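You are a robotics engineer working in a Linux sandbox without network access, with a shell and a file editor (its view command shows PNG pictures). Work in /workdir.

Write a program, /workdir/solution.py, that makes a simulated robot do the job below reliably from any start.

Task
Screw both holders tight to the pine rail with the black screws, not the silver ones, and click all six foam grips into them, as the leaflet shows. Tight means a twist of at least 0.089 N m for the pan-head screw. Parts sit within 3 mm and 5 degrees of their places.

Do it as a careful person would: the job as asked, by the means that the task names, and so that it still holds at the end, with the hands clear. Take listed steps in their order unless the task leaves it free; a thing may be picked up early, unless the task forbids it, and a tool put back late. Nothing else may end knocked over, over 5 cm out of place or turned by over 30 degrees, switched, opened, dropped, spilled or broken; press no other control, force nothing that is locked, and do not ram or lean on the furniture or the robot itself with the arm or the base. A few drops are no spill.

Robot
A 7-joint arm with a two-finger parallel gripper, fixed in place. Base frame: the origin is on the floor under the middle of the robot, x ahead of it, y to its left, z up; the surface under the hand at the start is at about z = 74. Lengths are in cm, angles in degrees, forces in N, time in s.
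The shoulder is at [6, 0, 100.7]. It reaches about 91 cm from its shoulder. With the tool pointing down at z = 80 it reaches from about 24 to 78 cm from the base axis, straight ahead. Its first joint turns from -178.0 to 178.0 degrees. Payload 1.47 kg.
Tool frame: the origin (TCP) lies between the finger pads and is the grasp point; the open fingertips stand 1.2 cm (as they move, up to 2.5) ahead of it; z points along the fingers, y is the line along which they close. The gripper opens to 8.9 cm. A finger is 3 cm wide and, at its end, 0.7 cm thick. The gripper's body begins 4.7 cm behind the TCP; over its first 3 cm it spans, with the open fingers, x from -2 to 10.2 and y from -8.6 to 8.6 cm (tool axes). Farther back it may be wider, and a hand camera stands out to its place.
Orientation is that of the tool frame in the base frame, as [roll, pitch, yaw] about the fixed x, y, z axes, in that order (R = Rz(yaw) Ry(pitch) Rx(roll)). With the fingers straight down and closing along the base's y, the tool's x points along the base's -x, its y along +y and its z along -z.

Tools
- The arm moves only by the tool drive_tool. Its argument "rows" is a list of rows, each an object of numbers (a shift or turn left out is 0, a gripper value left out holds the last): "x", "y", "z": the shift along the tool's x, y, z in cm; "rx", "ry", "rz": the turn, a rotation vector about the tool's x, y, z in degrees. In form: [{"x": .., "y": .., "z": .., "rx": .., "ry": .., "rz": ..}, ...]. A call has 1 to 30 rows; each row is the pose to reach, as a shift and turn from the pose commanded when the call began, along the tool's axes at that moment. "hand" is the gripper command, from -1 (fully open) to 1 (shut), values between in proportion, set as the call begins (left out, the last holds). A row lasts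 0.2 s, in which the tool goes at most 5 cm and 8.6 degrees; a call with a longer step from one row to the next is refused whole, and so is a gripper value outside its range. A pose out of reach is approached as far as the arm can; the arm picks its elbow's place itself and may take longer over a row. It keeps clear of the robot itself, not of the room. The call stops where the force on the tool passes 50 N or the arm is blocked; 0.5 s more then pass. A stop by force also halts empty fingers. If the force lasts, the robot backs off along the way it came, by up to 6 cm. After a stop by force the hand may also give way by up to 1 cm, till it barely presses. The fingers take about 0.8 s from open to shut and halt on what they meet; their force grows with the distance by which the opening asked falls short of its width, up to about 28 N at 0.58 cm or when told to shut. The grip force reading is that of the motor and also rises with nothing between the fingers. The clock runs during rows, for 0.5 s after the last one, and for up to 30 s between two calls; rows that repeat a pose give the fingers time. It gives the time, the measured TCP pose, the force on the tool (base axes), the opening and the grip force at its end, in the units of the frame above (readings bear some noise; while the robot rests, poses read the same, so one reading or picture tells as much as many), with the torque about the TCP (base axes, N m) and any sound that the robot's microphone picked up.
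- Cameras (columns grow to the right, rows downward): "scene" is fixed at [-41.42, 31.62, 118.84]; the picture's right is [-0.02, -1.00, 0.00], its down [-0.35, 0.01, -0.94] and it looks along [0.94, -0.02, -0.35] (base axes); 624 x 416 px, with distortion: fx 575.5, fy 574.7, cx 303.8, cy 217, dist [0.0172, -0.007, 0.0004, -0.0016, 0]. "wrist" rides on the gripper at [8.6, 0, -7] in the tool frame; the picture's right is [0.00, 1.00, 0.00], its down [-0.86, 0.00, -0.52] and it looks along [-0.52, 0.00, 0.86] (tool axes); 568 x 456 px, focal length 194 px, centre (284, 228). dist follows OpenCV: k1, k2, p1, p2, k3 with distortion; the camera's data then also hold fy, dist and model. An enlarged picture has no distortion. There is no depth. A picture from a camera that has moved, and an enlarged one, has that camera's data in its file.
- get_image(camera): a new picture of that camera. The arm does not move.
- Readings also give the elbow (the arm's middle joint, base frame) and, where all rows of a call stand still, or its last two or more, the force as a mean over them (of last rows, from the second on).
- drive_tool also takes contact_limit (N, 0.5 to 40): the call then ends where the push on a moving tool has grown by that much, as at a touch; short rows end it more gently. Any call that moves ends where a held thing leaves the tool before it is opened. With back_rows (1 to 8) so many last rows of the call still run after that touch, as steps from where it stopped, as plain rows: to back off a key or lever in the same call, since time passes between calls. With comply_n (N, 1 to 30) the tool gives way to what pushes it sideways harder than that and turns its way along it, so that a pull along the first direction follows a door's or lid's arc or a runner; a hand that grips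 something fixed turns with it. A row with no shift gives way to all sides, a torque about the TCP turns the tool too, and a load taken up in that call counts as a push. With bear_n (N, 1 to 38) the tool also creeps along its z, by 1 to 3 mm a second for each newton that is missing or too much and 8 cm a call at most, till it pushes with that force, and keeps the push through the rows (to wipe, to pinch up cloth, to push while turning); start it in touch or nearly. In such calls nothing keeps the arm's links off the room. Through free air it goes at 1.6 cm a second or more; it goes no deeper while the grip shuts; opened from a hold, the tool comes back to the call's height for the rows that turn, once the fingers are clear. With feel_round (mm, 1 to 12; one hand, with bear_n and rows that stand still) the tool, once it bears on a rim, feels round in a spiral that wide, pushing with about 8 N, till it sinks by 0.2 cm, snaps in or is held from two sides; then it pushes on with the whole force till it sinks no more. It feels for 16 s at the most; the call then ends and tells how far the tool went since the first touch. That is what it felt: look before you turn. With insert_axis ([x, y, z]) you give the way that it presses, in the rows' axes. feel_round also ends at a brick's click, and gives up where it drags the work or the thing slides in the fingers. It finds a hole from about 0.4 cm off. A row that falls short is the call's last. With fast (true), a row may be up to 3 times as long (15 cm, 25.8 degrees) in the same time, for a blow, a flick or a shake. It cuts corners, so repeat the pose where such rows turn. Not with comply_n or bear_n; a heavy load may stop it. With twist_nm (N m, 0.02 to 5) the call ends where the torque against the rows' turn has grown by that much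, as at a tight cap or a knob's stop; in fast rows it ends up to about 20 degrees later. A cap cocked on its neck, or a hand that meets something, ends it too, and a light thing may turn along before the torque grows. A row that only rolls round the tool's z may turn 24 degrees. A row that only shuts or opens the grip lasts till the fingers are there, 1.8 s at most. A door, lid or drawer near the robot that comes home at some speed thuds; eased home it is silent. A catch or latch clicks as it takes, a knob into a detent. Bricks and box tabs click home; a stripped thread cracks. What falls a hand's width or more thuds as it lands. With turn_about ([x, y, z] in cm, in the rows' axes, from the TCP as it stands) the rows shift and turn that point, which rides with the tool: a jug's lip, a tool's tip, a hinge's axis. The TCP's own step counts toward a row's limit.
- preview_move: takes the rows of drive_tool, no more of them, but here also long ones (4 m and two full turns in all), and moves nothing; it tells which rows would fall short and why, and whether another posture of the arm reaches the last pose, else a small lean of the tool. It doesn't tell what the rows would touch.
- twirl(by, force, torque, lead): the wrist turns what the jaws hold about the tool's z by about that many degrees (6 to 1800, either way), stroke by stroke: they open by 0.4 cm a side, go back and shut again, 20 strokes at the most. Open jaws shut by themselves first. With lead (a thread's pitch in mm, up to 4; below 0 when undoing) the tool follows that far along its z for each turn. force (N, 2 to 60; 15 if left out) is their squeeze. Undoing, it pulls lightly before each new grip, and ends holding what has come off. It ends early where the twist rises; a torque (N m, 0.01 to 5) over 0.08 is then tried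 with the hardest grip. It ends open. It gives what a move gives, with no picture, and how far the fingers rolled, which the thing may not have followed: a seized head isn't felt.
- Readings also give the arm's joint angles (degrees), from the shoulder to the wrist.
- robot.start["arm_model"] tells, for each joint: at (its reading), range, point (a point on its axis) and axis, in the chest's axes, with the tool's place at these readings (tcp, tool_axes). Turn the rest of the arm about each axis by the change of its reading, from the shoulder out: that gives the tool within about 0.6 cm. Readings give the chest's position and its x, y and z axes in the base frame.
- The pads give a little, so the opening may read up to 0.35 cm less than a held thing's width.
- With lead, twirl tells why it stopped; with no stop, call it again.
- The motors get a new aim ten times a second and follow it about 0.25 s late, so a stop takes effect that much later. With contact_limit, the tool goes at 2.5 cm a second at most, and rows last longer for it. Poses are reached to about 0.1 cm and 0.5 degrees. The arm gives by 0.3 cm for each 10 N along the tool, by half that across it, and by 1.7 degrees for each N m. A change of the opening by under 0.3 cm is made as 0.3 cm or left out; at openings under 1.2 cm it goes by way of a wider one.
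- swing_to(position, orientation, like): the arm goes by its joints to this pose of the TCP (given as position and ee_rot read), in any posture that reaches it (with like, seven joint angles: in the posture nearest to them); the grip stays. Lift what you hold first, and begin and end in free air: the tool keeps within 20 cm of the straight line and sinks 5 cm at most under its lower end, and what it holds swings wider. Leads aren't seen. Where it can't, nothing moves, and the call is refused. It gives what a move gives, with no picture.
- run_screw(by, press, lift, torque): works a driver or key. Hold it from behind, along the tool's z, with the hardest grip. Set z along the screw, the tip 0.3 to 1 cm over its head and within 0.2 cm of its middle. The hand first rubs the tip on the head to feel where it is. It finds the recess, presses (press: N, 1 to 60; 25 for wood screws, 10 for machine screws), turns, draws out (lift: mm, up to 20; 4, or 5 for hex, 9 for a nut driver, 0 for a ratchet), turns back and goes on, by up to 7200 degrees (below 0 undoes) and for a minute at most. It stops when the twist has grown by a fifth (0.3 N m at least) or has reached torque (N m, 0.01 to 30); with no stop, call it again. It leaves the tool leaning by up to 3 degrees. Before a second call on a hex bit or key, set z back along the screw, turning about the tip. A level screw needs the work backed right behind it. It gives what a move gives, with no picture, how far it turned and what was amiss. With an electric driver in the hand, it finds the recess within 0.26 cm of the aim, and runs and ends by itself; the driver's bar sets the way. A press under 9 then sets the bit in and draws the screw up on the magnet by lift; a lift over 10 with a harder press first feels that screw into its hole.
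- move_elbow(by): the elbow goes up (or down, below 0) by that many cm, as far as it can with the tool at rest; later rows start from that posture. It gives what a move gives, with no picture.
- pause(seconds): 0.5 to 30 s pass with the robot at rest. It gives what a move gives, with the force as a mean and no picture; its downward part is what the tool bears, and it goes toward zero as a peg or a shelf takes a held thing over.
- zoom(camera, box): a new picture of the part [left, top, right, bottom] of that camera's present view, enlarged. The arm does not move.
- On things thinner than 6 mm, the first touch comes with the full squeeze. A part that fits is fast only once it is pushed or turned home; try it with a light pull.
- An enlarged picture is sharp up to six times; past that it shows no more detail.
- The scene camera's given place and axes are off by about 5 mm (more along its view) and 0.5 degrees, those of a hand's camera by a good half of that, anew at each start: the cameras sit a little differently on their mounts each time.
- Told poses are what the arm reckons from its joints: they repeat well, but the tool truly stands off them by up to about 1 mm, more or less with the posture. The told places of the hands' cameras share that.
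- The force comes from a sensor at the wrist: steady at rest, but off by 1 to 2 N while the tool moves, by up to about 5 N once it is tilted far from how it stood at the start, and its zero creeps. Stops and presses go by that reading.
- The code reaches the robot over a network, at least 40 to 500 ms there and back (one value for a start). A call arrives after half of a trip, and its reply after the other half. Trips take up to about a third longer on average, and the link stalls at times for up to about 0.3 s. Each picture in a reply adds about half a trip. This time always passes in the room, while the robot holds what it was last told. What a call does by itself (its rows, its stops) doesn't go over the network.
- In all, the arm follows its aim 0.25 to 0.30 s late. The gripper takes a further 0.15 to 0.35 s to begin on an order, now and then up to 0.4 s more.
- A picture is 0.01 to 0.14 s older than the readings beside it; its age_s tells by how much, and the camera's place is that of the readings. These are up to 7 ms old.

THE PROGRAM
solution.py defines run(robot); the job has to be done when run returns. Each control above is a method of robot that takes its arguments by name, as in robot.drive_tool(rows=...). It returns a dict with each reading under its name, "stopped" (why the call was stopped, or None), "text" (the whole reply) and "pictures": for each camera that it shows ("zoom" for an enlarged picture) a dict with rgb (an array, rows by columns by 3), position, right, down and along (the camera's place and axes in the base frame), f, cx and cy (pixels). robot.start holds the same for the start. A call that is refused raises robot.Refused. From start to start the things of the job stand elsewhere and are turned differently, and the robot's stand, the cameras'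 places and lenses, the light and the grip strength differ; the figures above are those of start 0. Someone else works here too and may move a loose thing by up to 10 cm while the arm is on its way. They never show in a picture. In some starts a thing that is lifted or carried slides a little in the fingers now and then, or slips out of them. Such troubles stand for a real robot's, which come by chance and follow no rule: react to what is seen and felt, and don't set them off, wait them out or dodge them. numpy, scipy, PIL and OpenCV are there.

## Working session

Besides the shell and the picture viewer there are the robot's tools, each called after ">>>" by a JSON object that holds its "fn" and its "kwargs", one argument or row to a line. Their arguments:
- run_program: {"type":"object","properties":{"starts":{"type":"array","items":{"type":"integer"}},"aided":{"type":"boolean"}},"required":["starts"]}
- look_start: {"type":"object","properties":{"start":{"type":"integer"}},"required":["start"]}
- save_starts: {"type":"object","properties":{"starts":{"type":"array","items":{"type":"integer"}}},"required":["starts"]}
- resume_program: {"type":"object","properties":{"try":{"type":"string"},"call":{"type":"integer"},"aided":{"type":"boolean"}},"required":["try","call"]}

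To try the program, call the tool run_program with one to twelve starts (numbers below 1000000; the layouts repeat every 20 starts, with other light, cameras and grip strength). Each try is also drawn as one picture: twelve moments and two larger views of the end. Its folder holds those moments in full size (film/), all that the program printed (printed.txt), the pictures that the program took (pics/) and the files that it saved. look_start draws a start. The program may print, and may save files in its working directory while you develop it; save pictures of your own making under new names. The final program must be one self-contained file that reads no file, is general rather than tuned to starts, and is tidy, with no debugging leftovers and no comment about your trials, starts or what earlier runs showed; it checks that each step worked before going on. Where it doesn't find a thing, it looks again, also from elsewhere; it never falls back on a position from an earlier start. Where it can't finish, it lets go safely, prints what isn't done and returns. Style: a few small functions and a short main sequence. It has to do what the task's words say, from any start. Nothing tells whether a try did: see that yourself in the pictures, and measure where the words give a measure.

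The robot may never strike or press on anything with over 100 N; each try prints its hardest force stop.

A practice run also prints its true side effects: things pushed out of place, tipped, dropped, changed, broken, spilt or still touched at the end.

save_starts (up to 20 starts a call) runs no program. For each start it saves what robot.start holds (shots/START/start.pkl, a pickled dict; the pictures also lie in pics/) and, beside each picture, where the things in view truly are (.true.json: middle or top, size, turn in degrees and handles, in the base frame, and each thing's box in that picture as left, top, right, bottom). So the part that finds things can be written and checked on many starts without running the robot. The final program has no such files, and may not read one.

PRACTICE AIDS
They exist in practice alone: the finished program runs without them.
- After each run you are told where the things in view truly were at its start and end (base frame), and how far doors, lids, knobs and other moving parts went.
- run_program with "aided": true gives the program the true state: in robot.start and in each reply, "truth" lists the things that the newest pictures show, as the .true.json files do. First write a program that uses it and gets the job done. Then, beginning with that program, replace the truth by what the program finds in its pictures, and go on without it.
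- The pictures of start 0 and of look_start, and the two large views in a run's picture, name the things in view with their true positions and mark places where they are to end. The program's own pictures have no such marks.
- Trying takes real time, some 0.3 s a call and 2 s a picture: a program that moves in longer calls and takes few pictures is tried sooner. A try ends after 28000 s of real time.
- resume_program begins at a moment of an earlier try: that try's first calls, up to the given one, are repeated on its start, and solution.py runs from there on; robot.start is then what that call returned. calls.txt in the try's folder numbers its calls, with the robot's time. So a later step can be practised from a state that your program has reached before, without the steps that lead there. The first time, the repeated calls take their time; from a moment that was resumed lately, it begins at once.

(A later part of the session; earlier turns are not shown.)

```bash
cd /workdir && wc -l src/*.py && cat src/a_geometry.py src/b_shapes.py src/c_arm.py
```

```text
  103 src/a_geometry.py
   73 src/b_shapes.py
  124 src/c_arm.py
  202 src/d_vision.py
   58 src/e_space.py
  162 src/f_kinds.py
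  184 src/g_bench.py
  165 src/h_handling.py
  424 src/i_job.py
 1495 total
"""Screw two holders to the pine rail and click six foam grips into them.

The hand camera finds the rail, is calibrated on the rail's holes and looks over the bench. The holders go into their
recesses; the black screws are stood in their holes and driven with the electric screwdriver till its clutch clicks;
the foam grips are set into their pockets and pressed till they snap. A step that fails is tried again after a new look.
"""
import contextlib
import itertools
import re
from collections import Counter, namedtuple

import cv2
import numpy as np
from scipy.optimize import least_squares
from scipy.spatial.transform import Rotation

# ---------------------------------------------------------------- geometry
# Lengths are in cm, angles in degrees; a pose is a 4 x 4 matrix.

X, Y, Z = np.eye(3)
inverse, norm = np.linalg.inv, np.linalg.norm


def heading(yaw):
    return np.array([np.cos(np.radians(yaw)), np.sin(np.radians(yaw)), 0.0])


def yaw_of(vector):
    return np.degrees(np.arctan2(vector[1], vector[0]))


def wrap(angle, period=360):
    return (angle + period / 2) % period - period / 2


def shift(vector):
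    pose = np.eye(4)
    pose[:3, 3] = vector
    return pose


def turn(vector):
    pose = np.eye(4)
    pose[:3, :3] = cv2.Rodrigues(np.radians(np.array(vector, float)))[0]
    return pose


def turn_of(pose):
    return Rotation.from_matrix(pose[:3, :3]).as_rotvec(degrees=True)


def origin(pose):
    return pose[:3, 3]


def axis(pose, vector):
    return pose[:3, :3] @ vector


def apply(pose, points):
    return np.asarray(points) @ pose[:3, :3].T + pose[:3, 3]


def level(point, yaw):
    return shift(point) @ turn(yaw * Z)


def raised(pose, height):
    return shift(height * Z) @ pose


def hand_at(point, yaw, lean=0.0, spot=(0, 0, 0)):
    """Tool pose with its `spot` at `point`, the camera side toward `yaw`, the fingers leaning that way."""
    return level(point, yaw) @ turn(180 * X) @ turn(lean * Y) @ shift(-np.array(spot))


def facing(tool):
    return yaw_of(np.cross(Z, axis(tool, Y)))


def gap(one, other):
    return norm(origin(one) - origin(other))


def between(start, goal, step):
    """Poses on the straight way to the goal, at most `step` cm and 8 degrees apart."""
    way, spin = origin(goal) - origin(start), turn_of(inverse(start) @ goal)
    count = int(max(norm(way) / step, norm(spin) / 8)) + 1
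    return [shift(way * k / count) @ start @ turn(spin * k / count) for k in range(1, count + 1)]


def box(xs, ys, zs):
    return np.array(list(itertools.product(xs, ys, zs)), float)


def prism(outline, ys):
    return np.array([(x, y, z) for x, z in outline for y in ys], float)


def lathe(*rings):
    return np.array([radius * heading(a) + z * Z for radius, z in rings for a in range(0, 360, 20)])


# ---------------------------------------------------------------- shapes, as lists of convex pieces

# The rail's frame: x along it to the right, y away from the robot, z up from the bench top.
BENCH_HEIGHT, RAIL_TOP, SEAT = 74.0, 3.8, 3.5
HOLDER_AT, HOLE_AT, SLOT_AT = (-11.5, 11.5), (-9.3, 9.3), (-5.2, 0.0, 5.2)
HOLES = [np.array([holder + hole, 0, SEAT]) for holder in HOLDER_AT for hole in HOLE_AT]
JIG = [box((-26.2, 26.2), (-6.5, 6.5), (0, .6))] + [box((s * 19, s * 26.2), (-6.5, 6.5), (0, 1.7)) for s in (-1, 1)]
RAIL = [box((-24, 24), (-4.45, 4.45), (0, RAIL_TOP))]
# What stands round the jig: the bench top, the carton, the screw block, the wall and the next workplace.
BENCH_TOP = box((-58, 52), (-27, 38), (-10, -.3))
STATION = [box((-42.2, -31.7), (-22, -14), (0, 1.6)), box((26.8, 40.2), (-16.9, -13.1), (0, 2.2)),
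           box((52.8, 70), (-90, 90), (-10, 90)), box((-99, -59), (-24, 3), (0, 5))]
# Where things may stand before the bench has been looked over.
UNSEEN = [box((-58, 52), (-27, 38), (0, 6.5)), box((-58, 52), (12, 38), (0, 27)), box((27.5, 52), (-27, 38), (0, 23))]
# Where the hand goes to look at the rail's holes: point, yaw, lean, and the holes' numbers.
SIGHTINGS = [((0, -8, 24), 90, 15, (0, 1, 2, 3)), ((-14, 0, 13), 180, 0, (0,)), ((4.5, 0, 11), 180, 0, (1, 2)),
             ((-3, 0, 14), 180, -20, (1, 2)), ((6, -2, 12), 165, 35, (1, 2)), ((-6, -2, 12), 15, 35, (1, 2)),
             ((-4.5, 0, 11), 0, 0, (1, 2)), ((3, 0, 14), 0, -20, (1, 2)), ((13, 0, 13), 0, 0, (3,))]
HOME, NEXT_LEAFLET = hand_at((0, -12, 26), 90, 15), shift((-51, 20, 0))
# A leaflet's origin is the middle of its lower edge; its sheet leans back along y.
SHEET, SHEET_LEAN = [box((-21, 21), (0, 29.7), (-5, 0))], turn(62 * X)
# A holder's origin is under its middle.
HOLDER_TOP, TAB, SLOT_FLOOR, FOAM_TOP = 6.0, 0.4, 1.7, 5.9
HOLDER = [box((-10.4, 10.4), (-1.7, 1.7), (0, TAB)), box((-7.45, 7.45), (-1.7, 1.7), (0, SLOT_FLOOR))] + [
    box((side * a, side * b), (-1.7, 1.7), (0, HOLDER_TOP))
    for side in (-1, 1) for a, b in ((1.15, 4.05), (6.35, 7.45))]
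SUNK_HOLDER = [np.maximum(piece, (-99, -99, RAIL_TOP - SEAT)) for piece in HOLDER]
# A foam grip's origin is its middle; z points to the notch, y runs along the notch.
FOAM = [prism([(side * x, z) for side in (-1, 1) for x, z in ((1.15, -2.1), (1.3, -1.95), (1.3, 2.1))], (-1.4, 1.4))]
# A screw's origin is the middle of its head; z points away from the tip.
SCREW_TIP = 1.78
SCREW = [lathe((.45, -.19), (.45, .1), (.36, .2)), lathe((.235, -.19), (.235, -1.66), (.16, -SCREW_TIP))]
PILOT_HOLE, SCREW_HEAD = [lathe((.278, 0))], [lathe((.29, .2)), lathe((.365, .2))]
# The driver's origin is the tip of its bit; z points up the handle.
HANDLE = [np.array([16.6 * Z + corner * ((1.55, 1.55, 4.9) + 0.5 * way / norm(way))
                    for corner in box(*[(-1, 1)] * 3) for way in box(*[(0, 1)] * 3)[1:]])]
BIT = [lathe((.05, .06), (.25, .7), (.29, 1.1), (.29, 1.5))]
DRIVER = HANDLE + BIT + [lathe((.33, 1.5), (.33, 8.6)), lathe((.8, 8.6), (3.2, 9.7), (3.2, 10.7))]
# Its block, in the frame of the driver as it stands in the block's socket.
DRIVER_REST, BLOCK_TOP = 0.6, 6.4
TOOL_BLOCK, SOCKET = [box((-5.25, 5.25), (-3.5, 3.5), (-DRIVER_REST, BLOCK_TOP))], [lathe((.56, BLOCK_TOP))]


def fingertip(width):
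    """How far the fingertips stand ahead of the TCP at an opening."""
    return np.interp(width, (0, 2.8, 4, 6, 7.5, 8.87), (2.5, 2.52, 2.44, 2.12, 1.72, 1.2))


def hand_shape(width):
    inner, tip = width / 2, fingertip(width)
    pieces = [prism(((-2.2, -4.7), (2.2, -4.7), (3.7, -15), (-3.7, -15)), (-5.1, 5.1))]
    for side in (-1, 1):
        plate = ((-1.5, tip - 3.8), (1.5, tip - 3.8), (1.5, tip - .2), (1.3, tip), (-1.3, tip), (-1.5, tip - .2))
        knuckle = box((-.7, .7), (inner * .77 + 5.3,), (tip - 6.2, tip - 7.2))
        pieces += [piece * (1, side, 1) for piece in (
            prism(plate, (inner, inner + .7)),
            box((-.75, .75), (inner + .7, inner + 1.4), (tip - 3.8, tip - .8)),
            box((-1.3, 1.3), (inner + .2, inner + 1.7), (tip - 3.8, tip - 7)),
            np.vstack([knuckle, box((-.8, .8), (inner + 1.5,), (tip - 3.9, tip - 7.2))]))]
    return pieces


# The camera and the socket on the other side of the hand, which the camera does not see.
HAND_BACK = [prism(((7.6, -8), (9.6, -6.5), (10.9, -8.7), (3.7, -15)), (-1.6, 1.6)),
             box((-5.6, -3), (-1.7, 1.7), (-12, -8.2))]


def cloud(shape):
    """Points on the edges and diagonals of a shape's pieces."""
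    pairs = np.array([pair for piece in shape for pair in itertools.combinations(piece[::len(piece) // 14 + 1], 2)])
    return np.vstack(shape + [pairs[:, 0] * part + pairs[:, 1] * (1 - part) for part in (.25, .5, .75)])


# ---------------------------------------------------------------- the arm

LEAST_BEND = 33  # of the elbow, which is straight at 23 degrees


class Trouble(Exception):
    """A step did not work."""


class Chain:
    """The arm's kinematics."""

    def __init__(self, start):
        model, chest = start['arm_model'], np.array(start['chest position'])
        self.zero, self.limits = np.array(model['at']), np.array(model['range']).T
        self.limits[0, 3] = LEAST_BEND
        self.points, self.axes = chest + model['point'], np.array([a / norm(a) for a in model['axis']])
        self.tool = shift(chest + model['tcp']) @ turn(turn_of(np.array(model['tool_axes']).T))

    def forward(self, joints):
        """The tool's pose, and a point and the direction of each joint's axis."""
        pose, points, axes = np.eye(4), [], []
        for point, direction, angle in zip(self.points, self.axes, joints - self.zero):
            points.append(apply(pose, point))
            axes.append(axis(pose, direction))
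            pose = pose @ shift(point) @ turn(direction * angle) @ shift(-point)
        return pose @ self.tool, np.array(points), np.array(axes)

    def solve(self, goal, joints, margin=0):
        """Joint angles near the given ones that reach the goal and keep a margin from their limits, or None."""
        for _ in range(30):
            joints = np.clip(joints, self.limits[0] + margin, self.limits[1] - margin)
            pose, points, axes = self.forward(joints)
            miss = np.r_[origin(goal) - origin(pose), 25 * np.radians(turn_of(goal @ inverse(pose)))]
            if norm(miss) < 0.05:
                return joints
            slopes = np.vstack([np.cross(axes, origin(pose) - points).T, 25 * axes.T])
            step = np.degrees(slopes.T @ np.linalg.solve(slopes @ slopes.T + np.eye(6), miss))
            joints = joints + step * min(1, 25 / np.abs(step).max())
        return None

    def posture(self, goal):
        """An elbow-up posture that reaches the goal, or None."""
        bearing = yaw_of(apply(goal, -24.7 * Z) - self.points[0])
        joints = self.solve(goal, [bearing, 10, 0, 90, 0, 70, wrap(bearing - facing(goal))], 6)
        return joints if joints is not None and abs(joints[2]) < 45 and joints[5] > 0 else None


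class Arm:
    """The robot's controls, in terms of poses in the base frame."""

    def __init__(self, robot):
        self.robot, self.chain, self.mount, self.heard = robot, Chain(robot.start), np.zeros(6), Counter()
        self.note(robot.start)
        self.camera = View(robot.start['pictures']['wrist'], self.mount, self.pose, self.width)

    def note(self, reply):
        self.pose = shift(reply['position'])
        self.pose[:3, :3] = Rotation.from_euler('xyz', reply['ee_rot'], degrees=True).as_matrix()
        self.width, self.squeeze, self.joints = reply['gripper_width'], reply['finger_force'], np.array(reply['joint angles'])
        self.force, self.torque = np.array(reply.get('mean force', reply['force'])), np.array(reply['wrist_torque'])
        self.heard.update(re.findall(r'\w+', ' '.join(re.findall('^heard(.*)', reply['text'], re.MULTILINE))))
        return reply['stopped']

    def follow(self, poses, **options):
        """One call through these poses. Returns why it was stopped, or None."""
        moves = [inverse(self.pose) @ pose for pose in poses]
        rows = [dict(zip(('x', 'y', 'z', 'rx', 'ry', 'rz'), np.r_[origin(m), turn_of(m)].tolist())) for m in moves]
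        return self.note(self.robot.drive_tool(rows=rows, **options))

    def move(self, *goals, step=4.0, rest=0, **options):
        """Go straight from goal to goal, `step` cm a row. Returns why it was stopped, or None."""
        poses = [pose for leg in zip((self.pose, *goals), goals) for pose in between(*leg, step)] + [goals[-1]] * rest
        for first in range(0, len(poses), 30):
            stopped = self.follow(poses[first:first + 30], **options)
            if stopped or gap(self.pose, poses[first:first + 30][-1]) > 1.5:
                return stopped or 'the arm fell short'
        return None

    def centre(self, goal):
        """Close the last gap to the upright line through a pose."""
        for _ in range(5):
            aim = raised(goal, self.pose[2, 3] - goal[2, 3])
            if gap(self.pose, aim) > 0.05:
                self.move(aim, rest=1)

    def swing(self, goal, joints):
        """Go by the joints to a posture, if the arm finds a way."""
        angles = Rotation.from_matrix(goal[:3, :3]).as_euler('xyz', degrees=True).tolist()
        with contextlib.suppress(self.robot.Refused):
            self.robot.swing_to(position=origin(goal).tolist(), orientation=angles, like=joints.tolist())
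            self.note(self.robot.pause(seconds=0.5))

    def bend_elbow(self):
        """Bring back an elbow that has come straight, keeping the hand's direction."""
        if self.joints[3] < LEAST_BEND + 2:
            nearer = shift(2.5 * heading(yaw_of(self.chain.points[0] - origin(self.pose)))) @ self.pose
            self.swing(nearer, self.joints + (50 - self.joints[3]) * np.array([0, -0.5, 0, 1, 0, -0.5, 0]))

    def rest(self, seconds=0.6):
        """Stand still, and return the force on the tool."""
        self.follow([self.pose] * round(5 * seconds))
        return self.force

    def grip(self, width):
        self.follow([self.pose] * 5, hand=float(np.clip(1 - 2 * width / 8.87, -1, 1)))
        if abs(self.width - width) > 0.15 and self.squeeze < 2:
            self.rest(1)
        return self.width

    def look(self, point=None, radius=None):
        """A wrist picture: the whole view, or enlarged to show `radius` cm round a point."""
        if point is None:
            picture = self.robot.get_image(camera='wrist')['pictures']['wrist']
        else:
            seen = apply(self.camera.tool @ inverse(self.pose), point)
            size = np.array(self.camera.rgb.shape[1::-1])
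            half = size / 2 * np.clip(2.3 * radius * self.camera.f / norm(seen - self.camera.eye) / size[1], 1 / 6, 1)
            middle = np.clip(self.camera.pixels(seen), half, size - half)
            corners = np.r_[middle - half, middle + half].round().astype(int).tolist()
            picture = self.robot.zoom(camera='wrist', box=corners)['pictures']['zoom']
        return View(picture, self.mount, self.pose, self.width)
```

```bash
cd /workdir && cat src/d_vision.py src/e_space.py
```

```text
# ---------------------------------------------------------------- pictures


class View:
    """A picture and its camera. `mount` corrects the told camera: shifts and turns in its own axes."""

    def __init__(self, picture, mount, tool, width):
        self.picture, self.tool, self.width = picture, tool, width
        told = np.array([picture['right'], picture['down'], picture['along']])
        self.eye = picture['position'] + mount[:3] @ told
        self.axes = turn(mount[3:])[:3, :3].T @ told
        self.f, self.middle = picture['f'], np.array([picture['cx'], picture['cy']]) - 0.5
        self.rgb = picture['rgb']

    def pixels(self, points):
        seen = (points - self.eye) @ self.axes.T
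        return seen[..., :2] / np.maximum(seen[..., 2:], 0.5) * self.f + self.middle

    def before_lens(self, points):
        """The part of a convex piece that lies in front of the camera."""
        depths = (points - self.eye) @ self.axes[2:].T - 0.5
        front, back = np.flatnonzero(depths > 0), np.flatnonzero(depths <= 0)[:, None]
        cuts = (points[back] * depths[front] - points[front] * depths[back]) / (depths[front] - depths[back])
        return np.vstack([points[front], *cuts])

    def mask(self, shape, pose, grow=0):
        mask = np.zeros(self.rgb.shape[:2], np.uint8)
        for piece in shape:
            points = self.before_lens(apply(pose, piece))
            if len(points):
                cv2.fillConvexPoly(mask, cv2.convexHull(np.int32(self.pixels(points) * 8)), 1, shift=3)
        return cv2.dilate(mask, np.ones((2 * grow + 1,) * 2, np.uint8))

    def clear(self, things=()):
        """1 where neither the hand nor one of the things is seen."""
        masks = [self.mask(shape, pose, round(1 + self.f / 200)) for shape, pose in [(hand_shape(self.width), self.tool), *things]]
        return np.pad(1 - np.max(masks, 0)[2:-2, 2:-2], 2)

    def grey(self):
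        return cv2.GaussianBlur(self.rgb.mean(2, dtype=np.float32), (0, 0), 0.8)

    def lightness(self):
        return np.log(self.grey() + 15) / 3

    def logs(self):
        return np.log(cv2.GaussianBlur(np.float32(self.rgb), (0, 0), 1.0) + 8).transpose(2, 0, 1)

    def woodiness(self):
        """High on wood, lit or shaded; low on black and grey things."""
        red, _, blue = self.logs()
        return red - 0.65 * blue

    def dullness(self):
        """Low on orange things only."""
        red, green, _ = self.logs()
        return np.minimum(green - red, -0.3)

    def specks(self):
        """Low on small dark things."""
        size = round(0.04 * self.f) | 1
        return -cv2.morphologyEx(self.woodiness(), cv2.MORPH_BLACKHAT, np.ones((size, size)))

    def paper_edges(self):
        """Low where paper begins beyond wood."""
        red, _, blue = self.logs()
        return cv2.filter2D(red - blue, -1, np.float32([[0.25]] * 4 + [[0]] * 7 + [[-0.25]] * 4))


def sample(image, pixels):
    return cv2.remap(image, np.float32(pixels), None, cv2.INTER_LINEAR)


def grid(pose, half_x, half_y, step):
    """Points on the xy plane of a pose; rows run along y, columns along x."""
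    xs, ys = (np.arange(-round(half / step), round(half / step) + 1) * step for half in (half_x, half_y))
    return apply(pose, xs[None, :, None] * X + ys[:, None, None] * Y)


def stencil(yaw, step, frames):
    """A filter of nested rectangles, each given as half its length, half its width and the weight of its mean."""
    x, y, _ = grid(turn(-yaw * Z), *[norm(frames[-1][:2])] * 2, step).transpose(2, 0, 1)
    insides = [np.clip(np.minimum(a - abs(x), b - abs(y)) / step + 0.5, 0, 1) for a, b, _ in frames]
    rings = np.diff([0 * x] + insides, axis=0)
    return np.float32(sum(ring / ring.sum() * weight for ring, (_, _, weight) in zip(rings, frames)))


def find_jig(view):
    """The rail's frame, from the dark jig round the light rail, and how well that matches."""
    points = grid(shift([*view.eye[:2], BENCH_HEIGHT + 2]), 70, 70, 0.5)
    pixels = view.pixels(points)
    seen = sample(view.clear(), pixels)
    dark = cv2.morphologyEx(np.log(sample(view.grey(), pixels) + 8) * seen, cv2.MORPH_BLACKHAT, np.ones((11, 11)))
    dark = np.where(seen, np.minimum(dark / 0.6, 1), 0.5)
    frames = (22.5, 3.5, -1), (24.2, 4.7, 0), (26.2, 6.3, 1), (27.2, 7.5, 0), (29, 9, -0.5)
    scores = np.array([cv2.filter2D(dark, -1, stencil(yaw, 0.5, frames)) for yaw in range(180)])
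    yaw, row, column = np.unravel_index(scores.argmax(), scores.shape)
    middle = points[row, column] - 2 * Z
    return level(middle, yaw if heading(yaw + 90) @ middle > 0 else yaw + 180), scores.max()


def outline(view, shape, pose, clear):
    """Visible points on a shape's outline: in the shape's frame, in pixels, and their outward normals."""
    found = []
    for piece in shape:
        corners = view.pixels(apply(pose, piece))
        ring = cv2.convexHull(np.float32(corners), returnPoints=False)[:, 0]
        ring = np.r_[ring, ring[0]]
        sides = np.diff(corners[ring], axis=0)
        lengths = norm(sides, axis=1) + 1e-9
        places = np.interp(np.arange(1, lengths.sum() - .1, 3), np.r_[0, lengths.cumsum()], np.arange(len(ring)))
        side, part = places.astype(int), places[:, None] % 1
        normals = sides[side, ::-1] * (1, -1) / lengths[side, None]
        found.append(np.c_[piece[ring[side]] * (1 - part) + piece[ring[side + 1]] * part, normals])
    points, normals = np.hsplit(np.vstack(found + [np.zeros((1, 5))]), [3])
    pixels = view.pixels(apply(pose, points))
    keep = sample(clear & ~view.mask(shape, pose), [pixels + 2.5 * normals])[0] & sample(clear, [pixels])[0] > 0
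    return points[keep], pixels[keep], normals[keep]


def slide_outline(view, pieces, pose, reach, sign, tone=View.lightness):
    """The level shift, within `reach`, that lays the pieces' outlines on edges, and how well it does (up to 1).

    `sign` is 1 for pieces lower in `tone` than their background, -1 for higher ones, and 0 for either.
    """
    shifts = np.float32(grid(np.eye(4), reach, reach, 0.02))
    slopes = 60 * np.dstack(np.gradient(tone(view))[::-1])
    score = np.zeros(shifts.shape[:2])
    for piece in pieces:
        points, _, normals = outline(view, [piece], pose, view.clear())
        for point, (x, y) in zip(apply(pose, points), normals):
            out, along = np.tanh(sample(slopes, view.pixels(point + shifts)) @ [[x, y], [y, -x]]).transpose(2, 0, 1)
            score += (sign * out if sign else abs(out) - abs(along)) / max(len(points), 12) / len(pieces)
    return shifts[np.unravel_index(score.argmax(), score.shape)], score.max()


def find_steps(image, pixels, normals, reach):
    """Along each normal, where the image rises most steeply, and how steeply."""
    along = np.arange(-np.ceil(reach) - 1, np.ceil(reach) + 1.1, 0.5)
    lines = pixels[:, None] + along[None, :, None] * normals[:, None]
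    profile = sum(sample(image, lines + k * normals[:, None, ::-1] * (1, -1)) for k in (-1.2, 0, 1.2)) / 3
    slope, along = (profile[:, 2:] - profile[:, :-2]), along[1:-1]
    best = (slope * np.exp(-0.5 * (along / reach) ** 2))[:, 1:-1].argmax(1) + 1
    before, peak, after = (slope[np.arange(len(best)), best + k] for k in (-1, 0, 1))
    return along[best] + np.clip(0.25 * (after - before) / np.maximum(2 * peak - before - after, 1e-6), -.5, .5), peak


def fit_outline(views, shape, guess, slack, reach, tone=View.woodiness, others=()):
    """Fit a shape, lower in `tone` than its background, to its outline in the views.

    `slack` tells how far the guess may be off (shifts and turns; z is up, y the way the fingers close), `reach`
    how far to look for the outline. Returns the pose and the share of the outline that was found there.
    """
    frame = level(origin(guess), facing(views[0].tool))

    def posed(change):
        return frame @ shift(change[:3] * slack[:3]) @ turn(change[3:] * slack[3:]) @ inverse(frame) @ guess

    def misses(change):
        pose = posed(change)
        return np.concatenate([((view.pixels(apply(pose, points)) - marks) * normals).sum(1)
                               for view, points, marks, normals in edges])

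    layers = [(view, view.clear(others), tone(view), view.grey()) for view in views]
    change, share = np.zeros(6), 0.0
    for part in (1, 1, 0.5, 0.25, 0.1, 0):
        edges, spreads, count = [], [], 0
        for view, clear, toned, grey in layers:
            points, pixels, normals = outline(view, shape, posed(change), clear)
            if len(points):
                span = max(2.5, part * reach * view.f / norm(origin(guess) - view.eye))
                by_grey = part == 0 and tone is View.woodiness
                offsets, slopes = find_steps(grey if by_grey else toned, pixels, normals, span)
                sharp = slopes > (1.2 if by_grey else 0.025)
                edges.append((view, points[sharp], (pixels + offsets[:, None] * normals)[sharp], normals[sharp]))
                spreads += [span / 3] * sharp.sum()
                count += len(points)
        if len(spreads) < 8:
            return guess, 0.0
        for _ in range(3):
            miss = misses(change)
            slopes = np.array([(misses(change + 1e-3 * step) - miss) * 1e3 for step in np.eye(6)])
            weighted = slopes / (np.square(spreads) + miss ** 2) / 8
            change = change - np.linalg.solve(weighted @ slopes.T + np.eye(6), weighted @ miss + change)
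        share = (np.abs(misses(change)) < 1.5).sum() / count
    return posed(change), share


def notch_match(views, pose):
    """How well the sides of a foam grip at this pose show its notch, slit and eye (up to 1)."""
    x, z = np.meshgrid(np.arange(-1, 1.01, 0.05), np.arange(-1.85, 1.86, 0.05))
    cut = (np.hypot(x, z + 0.73) < 0.53) | ((abs(x) < np.maximum(0.6 * (z - 0.85), 0.1)) & (z > -0.73))
    matches = [0]
    for view in views:
        eye = apply(inverse(pose), view.eye)
        if abs(eye[1]) > 0.25 * norm(eye):
            face = np.dstack([x, np.full_like(x, 1.4 * np.sign(eye[1])), z])
            tone = np.log(sample(view.grey(), view.pixels(apply(pose, face))) + 8)
            marks = np.minimum(abs(tone - np.median(tone)), 0.25)
            matches.append(np.cov(marks.ravel(), cut.ravel())[0, 1] / (marks.std() * cut.std() + 1e-3))
    return sum(matches) / len(views)


# ---------------------------------------------------------------- free space


class Space:
    """Tells where the hand can be among `things`, at one opening and with a load (points in the tool frame)."""

    def __init__(self, chain, things, width, load=np.zeros((0, 3))):
        pieces = [(piece, pose) for shape, pose in things for piece in shape]
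        self.frames = np.array([inverse(pose @ shift((piece.min(0) + piece.max(0)) / 2)) for piece, pose in pieces])
        self.halves = np.array([np.ptp(piece, axis=0) / 2 for piece, _ in pieces])
        self.chain, self.hand = chain, np.vstack([cloud(hand_shape(width) + HAND_BACK), load])
        self.margins = 0.15 + 0.07 * np.maximum(fingertip(width) - self.hand[:, 2], 0)

    def distances(self, points, boxes=slice(None)):
        frames = self.frames[boxes]
        return (abs(frames[:, :3, :3] @ points.T + frames[:, :3, 3:]) - self.halves[boxes, :, None]).max(1)

    def room(self, pose):
        """What the hand has to spare at a pose."""
        near = self.distances(apply(pose, [-4 * Z]))[:, 0] < norm(self.hand + 4 * Z, axis=1).max() + 3
        return (self.distances(apply(pose, self.hand), near) - self.margins).min(initial=3)

    def in_sight(self, point, eye):
        return self.distances(point + np.geomspace(0.02, 1, 30)[:, None] * (eye - point)).min() > 0.15

    def links_clear(self, joints):
        pose, points, _ = self.chain.forward(joints)
        bends = [points[3], points[5], points[6], apply(pose, -19 * Z)]
        return self.distances(np.vstack([np.linspace(*link, 7) for link in zip(bends, bends[1:])])).min() > 5.5

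    def posture(self, pose, spare=0.0, headroom=0.0):
        """Joint angles for a free pose from which the hand can also rise by `headroom`, or None."""
        joints = self.chain.posture(pose) if self.room(pose) > spare else None
        if joints is None or self.chain.solve(raised(pose, headroom), joints) is None or not self.links_clear(joints):
            return None
        return joints

    def allows(self, pose, spare=0.0, headroom=6.0):
        return self.posture(pose, spare, headroom) is not None

    def route(self, start, first, goal, last):
        """The lowest free way from one posture to another, as poses (up, across and down), or None."""
        count = int(max(gap(start, goal) / 3, abs(last - first).max() / 8)) + 2
        parts = np.linspace(0, 1, count)
        postures = [first + (last - first) * part for part in parts]
        turns = [self.chain.forward(joints)[0] for joints in postures]
        inward = Z - 0.7 * heading(yaw_of(origin(start) + origin(goal)))
        for height, bow in ((0, 0), (7, 0), (11, 0), (15, 0), (19, 0), (11, 7), (15, 8), (19, 10), (11, 20), (22, 22)):
            ends = [np.maximum(origin(pose), (-999, -999, BENCH_HEIGHT + height)) for pose in (start, goal)]
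            points = [ends[0] + (ends[1] - ends[0]) * k + bow * inward * (1 - (2 * k - 1) ** 4) for k in parts]
            poses = [shift(point - origin(pose)) @ pose for point, pose in zip(points, turns)]
            if all(self.room(pose) > 0.8 for pose in poses[1:-1]):
                solved = (self.chain.solve(pose, joints) for pose, joints in zip(poses, postures))
                if all(joints is not None and self.links_clear(joints) for joints in solved):
                    return [shift(ends[0] - origin(start)) @ start, *poses[1:-1], shift(ends[1] - origin(goal)) @ goal, goal]
        return None
```

```bash
cd /workdir && cat src/f_kinds.py src/g_bench.py
```

```text
# ---------------------------------------------------------------- the things of the job

# How a thing shows from above: low in `tone` by `contrast` at all `heights`, within a stencil of `frames` at one of the `yaws`.
Looks = namedtuple('Looks', 'tone contrast heights step frames yaws match')
# Where the fingers may close on a thing, along which axis, how wide it is there, and how awkward that is.
Hold = namedtuple('Hold', 'point across width cost')
SQUARE = [turn(angle * Z) for angle in (0, 180, 90, 270)]


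class Thing:
    """A thing, where it was last seen.

    `rests` are its poses on a level surface, in a frame under its middle, the usual one first. `loose`, `lying` and
    `gripped` tell how far its pose may be off (see fit_outline) when seen from afar, from close by and in the fingers.
    """
    rests, middle, tone = [np.eye(4)], np.zeros(3), staticmethod(View.woodiness)
    depth, hover, squash = 1.5, 3.5, 0.0
    leans, twists, slides = (0, 15, -15, 30, -30, 42, -38, 52, 60), (0, -15, 15, -30, 30, -42, 42), (0, -1.1, 1.1)
    yaws, asides, tilts = (0, 180), (0,), (25 * X, -25 * X, 25 * Y, -25 * Y)

    def __init__(self, pose):
        self.pose = pose

    def yaw(self):
        return yaw_of(axis(self.pose @ inverse(self.rests[0]), X))

    def guesses(self, floor, tilts=(0 * X,)):
        """How it may lie on a surface at this height; with `tilts`, propped up on an edge."""
        point = [*apply(self.pose, self.middle)[:2], floor]
        return [level(point, self.yaw() + yaw) @ shift((0, aside, norm(tilt) / 60)) @ turn(tilt) @ rest
                for yaw, aside, tilt, rest in itertools.product(self.yaws, self.asides, tilts, self.rests)]

    def has_its_colour(self, views):
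        return True

    def orient(self, views):
        """Settle what the outline leaves open; False if the views do not tell."""
        return True

    def fit(self, views, guess, slack, reach, others):
        return fit_outline(views, self.shape, guess, np.array(slack), reach, self.tone, others)

    def grasps(self, floor):
        """Ways to take it where it lies: their cost, the tool's pose, the width and the opening."""
        for hold, side in itertools.product(self.holds, (-90, 90)):
            point, across = apply(self.pose, hold.point), axis(self.pose, hold.across)
            for lean, twist, slide in itertools.product(self.leans, self.twists, self.slides):
                pose = hand_at(point, yaw_of(across) + side + twist, lean, (slide, 0, self.depth))
                lift = max(floor + 0.4 - apply(pose, [(-1.2, 0, 2.2), (1.2, 0, 2.2)])[:, 2].min(), 0)
                slant = 1 + min((self.rests[0] @ quarter @ inverse(self.pose) @ pose)[2, 2] for quarter in SQUARE)
                cost = hold.cost + abs(lean) / 20 + abs(twist) / 8 + abs(slide) / 2 + lift + 20 * (slant > 0.55)
                if abs(across[2]) < 0.7 and lift < 2.3 - self.depth:
                    for play in (1.6, 0.7):
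                        yield cost - play, raised(pose, lift), hold.width, hold.width + play + abs(twist) / 20


class Leaflet(Thing):
    name, count, shape, rests = 'leaflet', 1, SHEET, [SHEET_LEAN]
    looks = Looks(View.paper_edges, 0.25, (0,), 0.4, ((21, 0.5, 1), (22, 0.6, 0)), range(-90, 90), 0.5)


class Driver(Thing):
    name, count, shape, rests = 'screwdriver', 1, DRIVER, [shift(DRIVER_REST * Z)]
    looks = Looks(View.dullness, 0.4, (12.6, 22.4), 0.25, ((2.2, 2.2, 1), (3, 3, -0.5)), range(-42, 43, 6), 0.25)
    middle, radius, hover, tone = 16 * Z, 9, 7, staticmethod(View.dullness)
    loose, lying, gripped = (1, 1, .01, .3, .3, 8), (.01, .01, 0, 0, 0, 0), (.5, .02, .5, .3, 3, 0)
    on_its_side = shift((-13, 0, 2.6)) @ turn(90 * Y)

    def guesses(self, floor, tilts=()):
        return [self.pose]

    def fit(self, views, guess, slack, reach, others):
        about = shift(self.middle)
        pose, share = fit_outline(views, [HANDLE[0] - self.middle], guess @ about, np.array(slack), reach, self.tone)
        return pose @ inverse(about), share

    def grasps(self, floor):
        for quarter, lean in itertools.product(SQUARE, (-46, -52)):
            pose = self.pose @ quarter @ hand_at(17.5 * Z, 0, lean, (0, 0, 0.7))
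            yield abs(wrap(yaw_of(axis(pose, Z)) - yaw_of(origin(pose)))) / 10 - lean / 10, pose, 4.1, 6.2


class Socket(Thing):
    looks = Looks(View.specks, 0.35, (0,), 0.1, ((0.4, 0.4, 1), (0.7, 0.7, 0), (2, 2, -1)), (0,), 0.1)


class Holder(Thing):
    name, count, shape, middle, radius = 'holder', 2, HOLDER, 1.5 * Z, 12
    rests, tilts = [np.eye(4), shift((0, 1.5, 1.7)) @ turn(90 * X)], (20 * X, -20 * X, 12 * Y, -12 * Y)
    looks = Looks(View.woodiness, 0.6, (0.2,), 0.3, ((10.3, 1.6, 1), (10.6, 1.9, 0), (11.6, 2.9, -0.6)), range(0, 180, 2), 0.4)
    loose, lying, gripped = (1, 1, .01, .1, .1, 4), (.5, .5, 0, 0, 0, 2), (.5, .01, .02, .1, .3, .3)
    set_down, seated = (.3, .3, .3, 2, 2, 1), (.15, .15, 0, 0, 0, .1)
    holds = [Hold((x, 0, 4.6), *way) for way in ((Y, 3.4, 0), (X, 2.9, 5)) for x in (-2.6, 2.6)]
    twists, slides = (0,), (0,)


class Foam(Thing):
    name, count, shape, radius = 'foam grip', 6, FOAM, 3.6
    rests = [shift(1.3 * Z) @ turn(90 * Y), shift(1.4 * Z) @ turn(90 * Y) @ turn(90 * Z), shift(2.1 * Z)]
    yaws = (0, 45, 90, 135, 180)
    looks = Looks(View.woodiness, 0.45, (0.3, 2.4), 0.2, ((2, 1.3, 1), (2.3, 1.6, 0), (3, 2.3, -0.7)), range(0, 180, 6), 0.35)
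    loose, lying, gripped = (1, 1, .05, .5, .5, 15), (.5, .5, .02, 0, 0, 8), (.15, .05, .3, .5, 3, .5)
    holds, squash = [Hold((0, 0, 0), *way) for way in ((Y, 2.8, 0), (X, 2.6, 0), (Z, 4.2, 1.5))], 0.8
    # The grasp from behind that leaves its foot free, with the opening for it.
    fitting = inverse(rests[0]) @ hand_at((0.9, 0, 0.1), 180, 62, (-1.5, 0, 2.5)), 4.2

    def orient(self, views):
        poses = [self.pose @ quarter @ turn(half * X) for quarter in SQUARE[::2] for half in (0, 180)]
        DEBUG('notch', np.array([notch_match(views, pose) for pose in poses]))
        best = max(poses, key=lambda pose: notch_match(views, pose))
        if notch_match(views, best) > 0.25:
            self.pose = best
        return self.pose is best


class Screw(Thing):
    name, count, shape, radius, driven = 'screw', 4, SCREW, 2.2, False
    rests, tilts = [shift((0.6, 0, 0.47)) @ turn(81 * Y), shift(0.2 * Z) @ turn(180 * Y)], (-21 * Y, 31 * Y)
    looks = Looks(View.specks, 0.35, (0.35,), 0.125, ((0.9, 0.25, 1), (1.3, 0.6, 0), (1.8, 0.9, -1)), range(0, 180, 15), 0.25)
    yaws, asides = range(0, 360, 60), (0, -0.45, 0.45)
    middle, depth, hover = -0.6 * Z, 2.13, 1.6
    loose, lying, gripped = (.5, .5, .05, .5, .5, 20), (.5, .5, .01, 0, 0, 15), (.02, .03, .25, 3, 1.5, 0)
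    holds = [Hold((0, 0, 0), Y, 0.9, 0), Hold((0, 0, -1.1), Y, 0.6, 4), Hold((0, 0, -0.8), Z, 2, 3)]
    fitting = inverse(rests[0]) @ hand_at(origin(rests[0]), 180, 62, (-1.13, 0, 2.13)), 2.4

    def has_its_colour(self, views):
        """Whether its shank is black, and not silver."""
        shank = apply(self.pose, [np.linspace(0 * Z, -1.5 * Z)])
        return any(np.median(sample(view.grey(), view.pixels(shank))) < 0.4 * np.percentile(view.grey(), 90) for view in views)

    def orient(self, views):
        shank = axis(self.pose, Z)
        self.pose = level(origin(self.pose), yaw_of(shank)) @ turn(np.degrees(np.arccos(np.clip(shank[2], -1, 1))) * Y)
        return True


def search(views, area, kind, known):
    """What the views seem to show of this kind on an area (its pose and half sizes), with how well it matches."""
    looks = kind.looks
    points = np.float32(grid(*area, looks.step))
    total = count = np.zeros(points.shape[:2])
    for view in views:
        shown, tone = view.clear(known), looks.tone(view)
        layers = [view.pixels(points + height * Z) for height in looks.heights]
        seen = np.min([sample(shown, pixels) for pixels in layers], 0)
        tones = np.max([sample(tone, pixels) for pixels in layers], 0)
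        if seen.any():
            total = total + seen * np.clip((np.percentile(tones[seen > 0], 65) - tones) / looks.contrast, 0, 1)
            count = count + seen
    plan = np.float32(total / np.maximum(count, 1))
    scores = np.array([cv2.filter2D(plan, -1, stencil(yaw, looks.step, looks.frames), borderType=cv2.BORDER_CONSTANT)
                       for yaw in looks.yaws])
    best, found = scores.max(0), []
    while best.max() > looks.match:
        row, column = np.unravel_index(best.argmax(), best.shape)
        spot = level(points[row, column], yaw_of(axis(area[0], X)) + looks.yaws[scores[:, row, column].argmax()])
        found.append((kind(spot @ kind.rests[0]), best.max()))
        length, width, _ = looks.frames[0]
        best[(abs(apply(inverse(spot), points)[..., :2]) < (length + width + .6, 1.5 * width + .6)).all(2)] = 0
    return found


# ---------------------------------------------------------------- the bench

ASKEW = (1, 1, 0.5, 15, 15, 15)


class Bench:
    """What is known of the workplace, and how the arm gets round it and looks at it."""

    def __init__(self, arm):
        self.arm, self.rail = arm, None
        self.leaflet = self.stand = self.arrival = None
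        self.held = self.grasp = self.span = None
        self.loose, self.fitted, self.mistakes = [], [], []
        self.snaps, self.efforts = {}, {}  # for each pocket: the snaps heard before it was filled, and the force it took

    def things(self, without=None):
        things = [(RAIL + STATION, self.rail), (SHEET, self.rail @ NEXT_LEAFLET @ SHEET_LEAN)]
        things += [(UNSEEN, self.rail)] if self.stand is None else [(SHEET, self.leaflet), (TOOL_BLOCK, self.stand)]
        return things + [(part.shape, part.pose) for part in self.loose + self.fitted if part not in (self.held, without)]

    def space(self, width=None, without=None, load=True):
        things = self.things(without) + [(JIG + [BENCH_TOP], self.rail)]
        points = apply(inverse(self.grasp), cloud(self.held.shape)) if self.held and load else np.zeros((0, 3))
        return Space(self.arm.chain, things, width or self.arm.width, points)

    def plan(self, space, goals):
        """The first of the goals that can be reached, its posture, and the routes there: direct, or else by way of HOME."""
        arm, home = self.arm, self.rail @ HOME
        for stops, goal in itertools.product(([], [home]), goals):
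            poses = [arm.pose, *stops, goal]
            postures = [arm.joints] + [space.posture(pose) for pose in poses[1:]]
            if all(joints is not None for joints in postures):
                routes = [space.route(*leg) for leg in zip(poses, postures, poses[1:], postures[1:])]
                if all(routes):
                    return goal, postures[-1], routes
        raise Trouble('the hand finds no free way')

    def travel(self, *goals):
        """Go round all things to the first of the goals that is free, and return it."""
        arm, space = self.arm, self.space()
        arm.bend_elbow()
        goal, joints, routes = self.plan(space, goals)
        self.arrival, wary = None, {'contact_limit': 6} if self.held else {}
        for route in routes:
            for leg, options in ((route[:1], {}), (route[1:-1], {}), (route[-1:], wary)):
                stopped = (len(leg) > 1 or norm(leg[0] - arm.pose) > 0.1) and arm.move(*leg, step=3.5, rest=1, **options)
                if stopped:
                    raise Trouble(stopped)
        if not self.held and abs(arm.joints - joints).max() > 12 and space.room(goal) > 2.5:
            arm.swing(goal, joints)
        DEBUG('travel', arm, goal, joints)
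        self.arrival = goal
        return goal

    def back_out(self):
        """Leave a tight place: go up, and over to where the last journey ended."""
        arm = self.arm
        arrival = arm.pose if self.arrival is None else self.arrival
        height = max(arrival[2, 3] + 2, arm.pose[2, 3])
        arm.move(*(raised(pose, height - pose[2, 3]) for pose in (arm.pose, arrival)), step=1.5)
        self.arrival = arrival

    def find_rail(self):
        arm = self.arm
        shoulder, height = arm.chain.points[0] * (1, 1, 0), BENCH_HEIGHT + 38
        arm.move(raised(arm.pose, max(height - arm.pose[2, 3], 0)))
        for yaw in yaw_of(origin(arm.pose) - shoulder) + np.array([-10, -45, 25, -80, 60, -25]):
            pose = hand_at(shoulder + 45 * heading(yaw) + height * Z, yaw, 15)
            arm.swing(pose, arm.chain.posture(pose))
            rail, match = find_jig(arm.look())
            if match > 0.45:
                arm.move(rail @ hand_at((0, -8, 35), 90, 15), rest=1)
                self.rail, match = find_jig(arm.look())
                if match > 0.45 and self.calibrate():
                    return
        raise Trouble('the rail is not in sight')

    def calibrate(self):
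        """Find the camera's true mount and the rail's exact place, from its holes seen from several sides."""
        sights, space = [], self.space()
        for point, yaw, lean, numbers in SIGHTINGS:
            pose = self.rail @ hand_at(point, yaw, lean)
            if space.allows(pose):
                self.travel(pose)
                for hole in (HOLES[number] for number in numbers):
                    view = self.arm.look(apply(self.rail, hole), 2.5)
                    off, match = slide_outline(view, PILOT_HOLE, self.rail @ shift(hole), 1.6, 1)
                    sights += [(hole, view, view.pixels(apply(self.rail, hole) + off))] * int(match > 0.6)
                if len(sights) < 3:
                    return False

        def misses(values):
            rail = self.rail @ level(values[6:9], values[9])
            return np.concatenate([values[:6] * 0.02, values[8:9] * 0.5] + [
                (View(view.picture, values[:6], view.tool, view.width).pixels(apply(rail, hole)) - pixel)
                * norm(apply(rail, hole) - view.eye) / view.f for hole, view, pixel in sights])

        best = least_squares(misses, np.zeros(10), loss='soft_l1', f_scale=0.02)
        DEBUG('calibrated', len(sights), best.x, abs(best.fun).max())
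        if len(sights) < 9 or np.median(abs(best.fun)) > 0.04:
            return False
        self.arm.mount, self.rail = best.x[:6], self.rail @ level(best.x[6:9], best.x[9])
        return True

    def viewpoints(self, point, distance, yaws=()):
        """Tool poses that show a point well clear of the fingers, from as nearly above as may be."""
        bearing = yaw_of(point - self.arm.chain.points[0])
        return [hand_at(point, yaw, lean, (8.6 - 0.19 * far, 0, 0.98 * far - 7))
                for lean in (11, 22, 33, 44, 55) for far in (distance, distance + 6, distance + 14)
                for yaw in (*yaws, bearing, bearing - 35, bearing + 35)]

    def find(self, kind, views, known):
        """The likeliest things of a kind that are still to be fitted: on the bench or, if dropped, on the rail."""
        fixed = [(RAIL + STATION[:2] + JIG[kind is Screw:], self.rail), (SHEET, self.rail @ NEXT_LEAFLET @ SHEET_LEAN)]
        seen = search(views, (self.rail @ shift((-3.5, 5.5, 0)), 54.5, 32.2), kind, known + fixed)
        if self.stand is not None:
            holes = [(SCREW_HEAD, self.rail @ shift(hole)) for hole in HOLES]
            seen += search(views, (raised(self.rail, RAIL_TOP), 24, 4.45), kind, known + holes)
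        seen.sort(key=lambda found: 0.25 * sum(gap(found[0].pose, pose) < 1.5 for pose in self.mistakes) - found[1])
        DEBUG('scores', kind.name, np.array([score for _, score in seen[:kind.count + 2]]))
        return [part for part, _ in seen[:kind.count - sum(type(part) is kind for part in self.fitted)]]

    def survey(self, aside=0):
        """Look over the whole bench and list the loose things on it."""
        views, wide = [], []
        for x, y in [(x, -13) for x in (36, 17, -2, -22, -43)] + [(x, 12) for x in (-43, -22, -2, 17, 36)]:
            point = apply(self.rail, (x + aside, y + aside, 0))
            self.travel(*self.viewpoints(point, 41))
            views.append(self.arm.look(point, 21))
            wide += [self.arm.look(point, 60)] if x > 0 else []
        known, found = [(part.shape, part.pose) for part in self.fitted], {}
        for kind in (Leaflet, Driver, Holder, Foam, Screw):
            found[kind] = self.find(kind, views + wide * (kind is Driver), known)
            known += [(kind.shape + TOOL_BLOCK * (kind is Driver), part.pose) for part in found[kind]]
        DEBUG('survey', self, found, views + wide)
        if self.stand is None:
            if not (found[Leaflet] and found[Driver]):
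                raise Trouble('the leaflet or the screwdriver is not in sight')
            self.leaflet, self.stand = found[Leaflet][0].pose, found[Driver][0].pose
        self.loose = found[Driver] + found[Holder] + found[Foam] + found[Screw]

    def fit(self, part, views, guesses, slack, reach, least=0.4):
        """Bring a part's pose up to date from the views. Returns the share of its outline seen, or 0 if under `least`."""
        others = self.things(part)[2:] + [(RAIL, self.rail)] * int(part.pose[2, 3] < BENCH_HEIGHT + 3)
        if self.held not in (None, part):
            others.append((self.held.shape, self.arm.pose @ inverse(self.grasp)))
        pose, share = max((part.fit(views, guess, slack, reach, others) for guess in guesses), key=lambda fit: fit[1])
        DEBUG('fit', self, part, pose, share, views)
        if share < least:
            return 0
        part.pose = pose
        return share

    def two_views(self, part):
        """Close views of a part from its two sides."""
        point, space, views, yaw = apply(part.pose, part.middle), self.space(), [], facing(self.arm.pose)
        yaw += wrap(part.yaw() - yaw, 180)
        poses = self.viewpoints(point, 17 + part.radius, (yaw, yaw + 180))
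        pairs = ([pose @ shift(side * Y) for side in (-base, base)] for base in (10, 4) for pose in poses)
        for pose in next((pair for pair in pairs if all(space.allows(pose, 1, 2) for pose in pair)), []):
            self.travel(pose)
            views.append(self.arm.look(point, part.radius + 0.5))
        if not views:
            self.mistakes.append(part.pose)
            raise Trouble(f'there is no room to look at a {part.name}')
        return views

    def floor(self, part):
        """The height of the bench, the jig or the rail under a part."""
        point = apply(inverse(self.rail) @ part.pose, part.middle)
        tops = [piece[-1, 2] for piece in JIG + RAIL if (abs(point - piece.mean(0)) < np.ptp(piece, axis=0) / 2)[:2].all()]
        return self.rail[2, 3] + max(tops, default=0)

    def inspect(self, part):
        """Look closely at a loose part. Returns whether it is seen to lie flat in the usual way, and which way round."""
        views, floor, reach = self.two_views(part), self.floor(part), min(0.2 * part.radius, 1.5)
        flat = self.fit(part, views, part.guesses(floor), part.loose, reach)
        askew = flat < 0.7 and self.fit(part, views, part.guesses(floor, part.tilts), ASKEW, reach, max(flat + 0.15, 0.45))
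        if not (flat or askew) or not part.has_its_colour(views):
            self.mistakes.append(part.pose)
            raise Trouble(f'a {part.name} is not where it was seen')
        return part.orient(views) and not askew and abs(part.pose[2, 2] - part.rests[0][2, 2]) < 0.1
```

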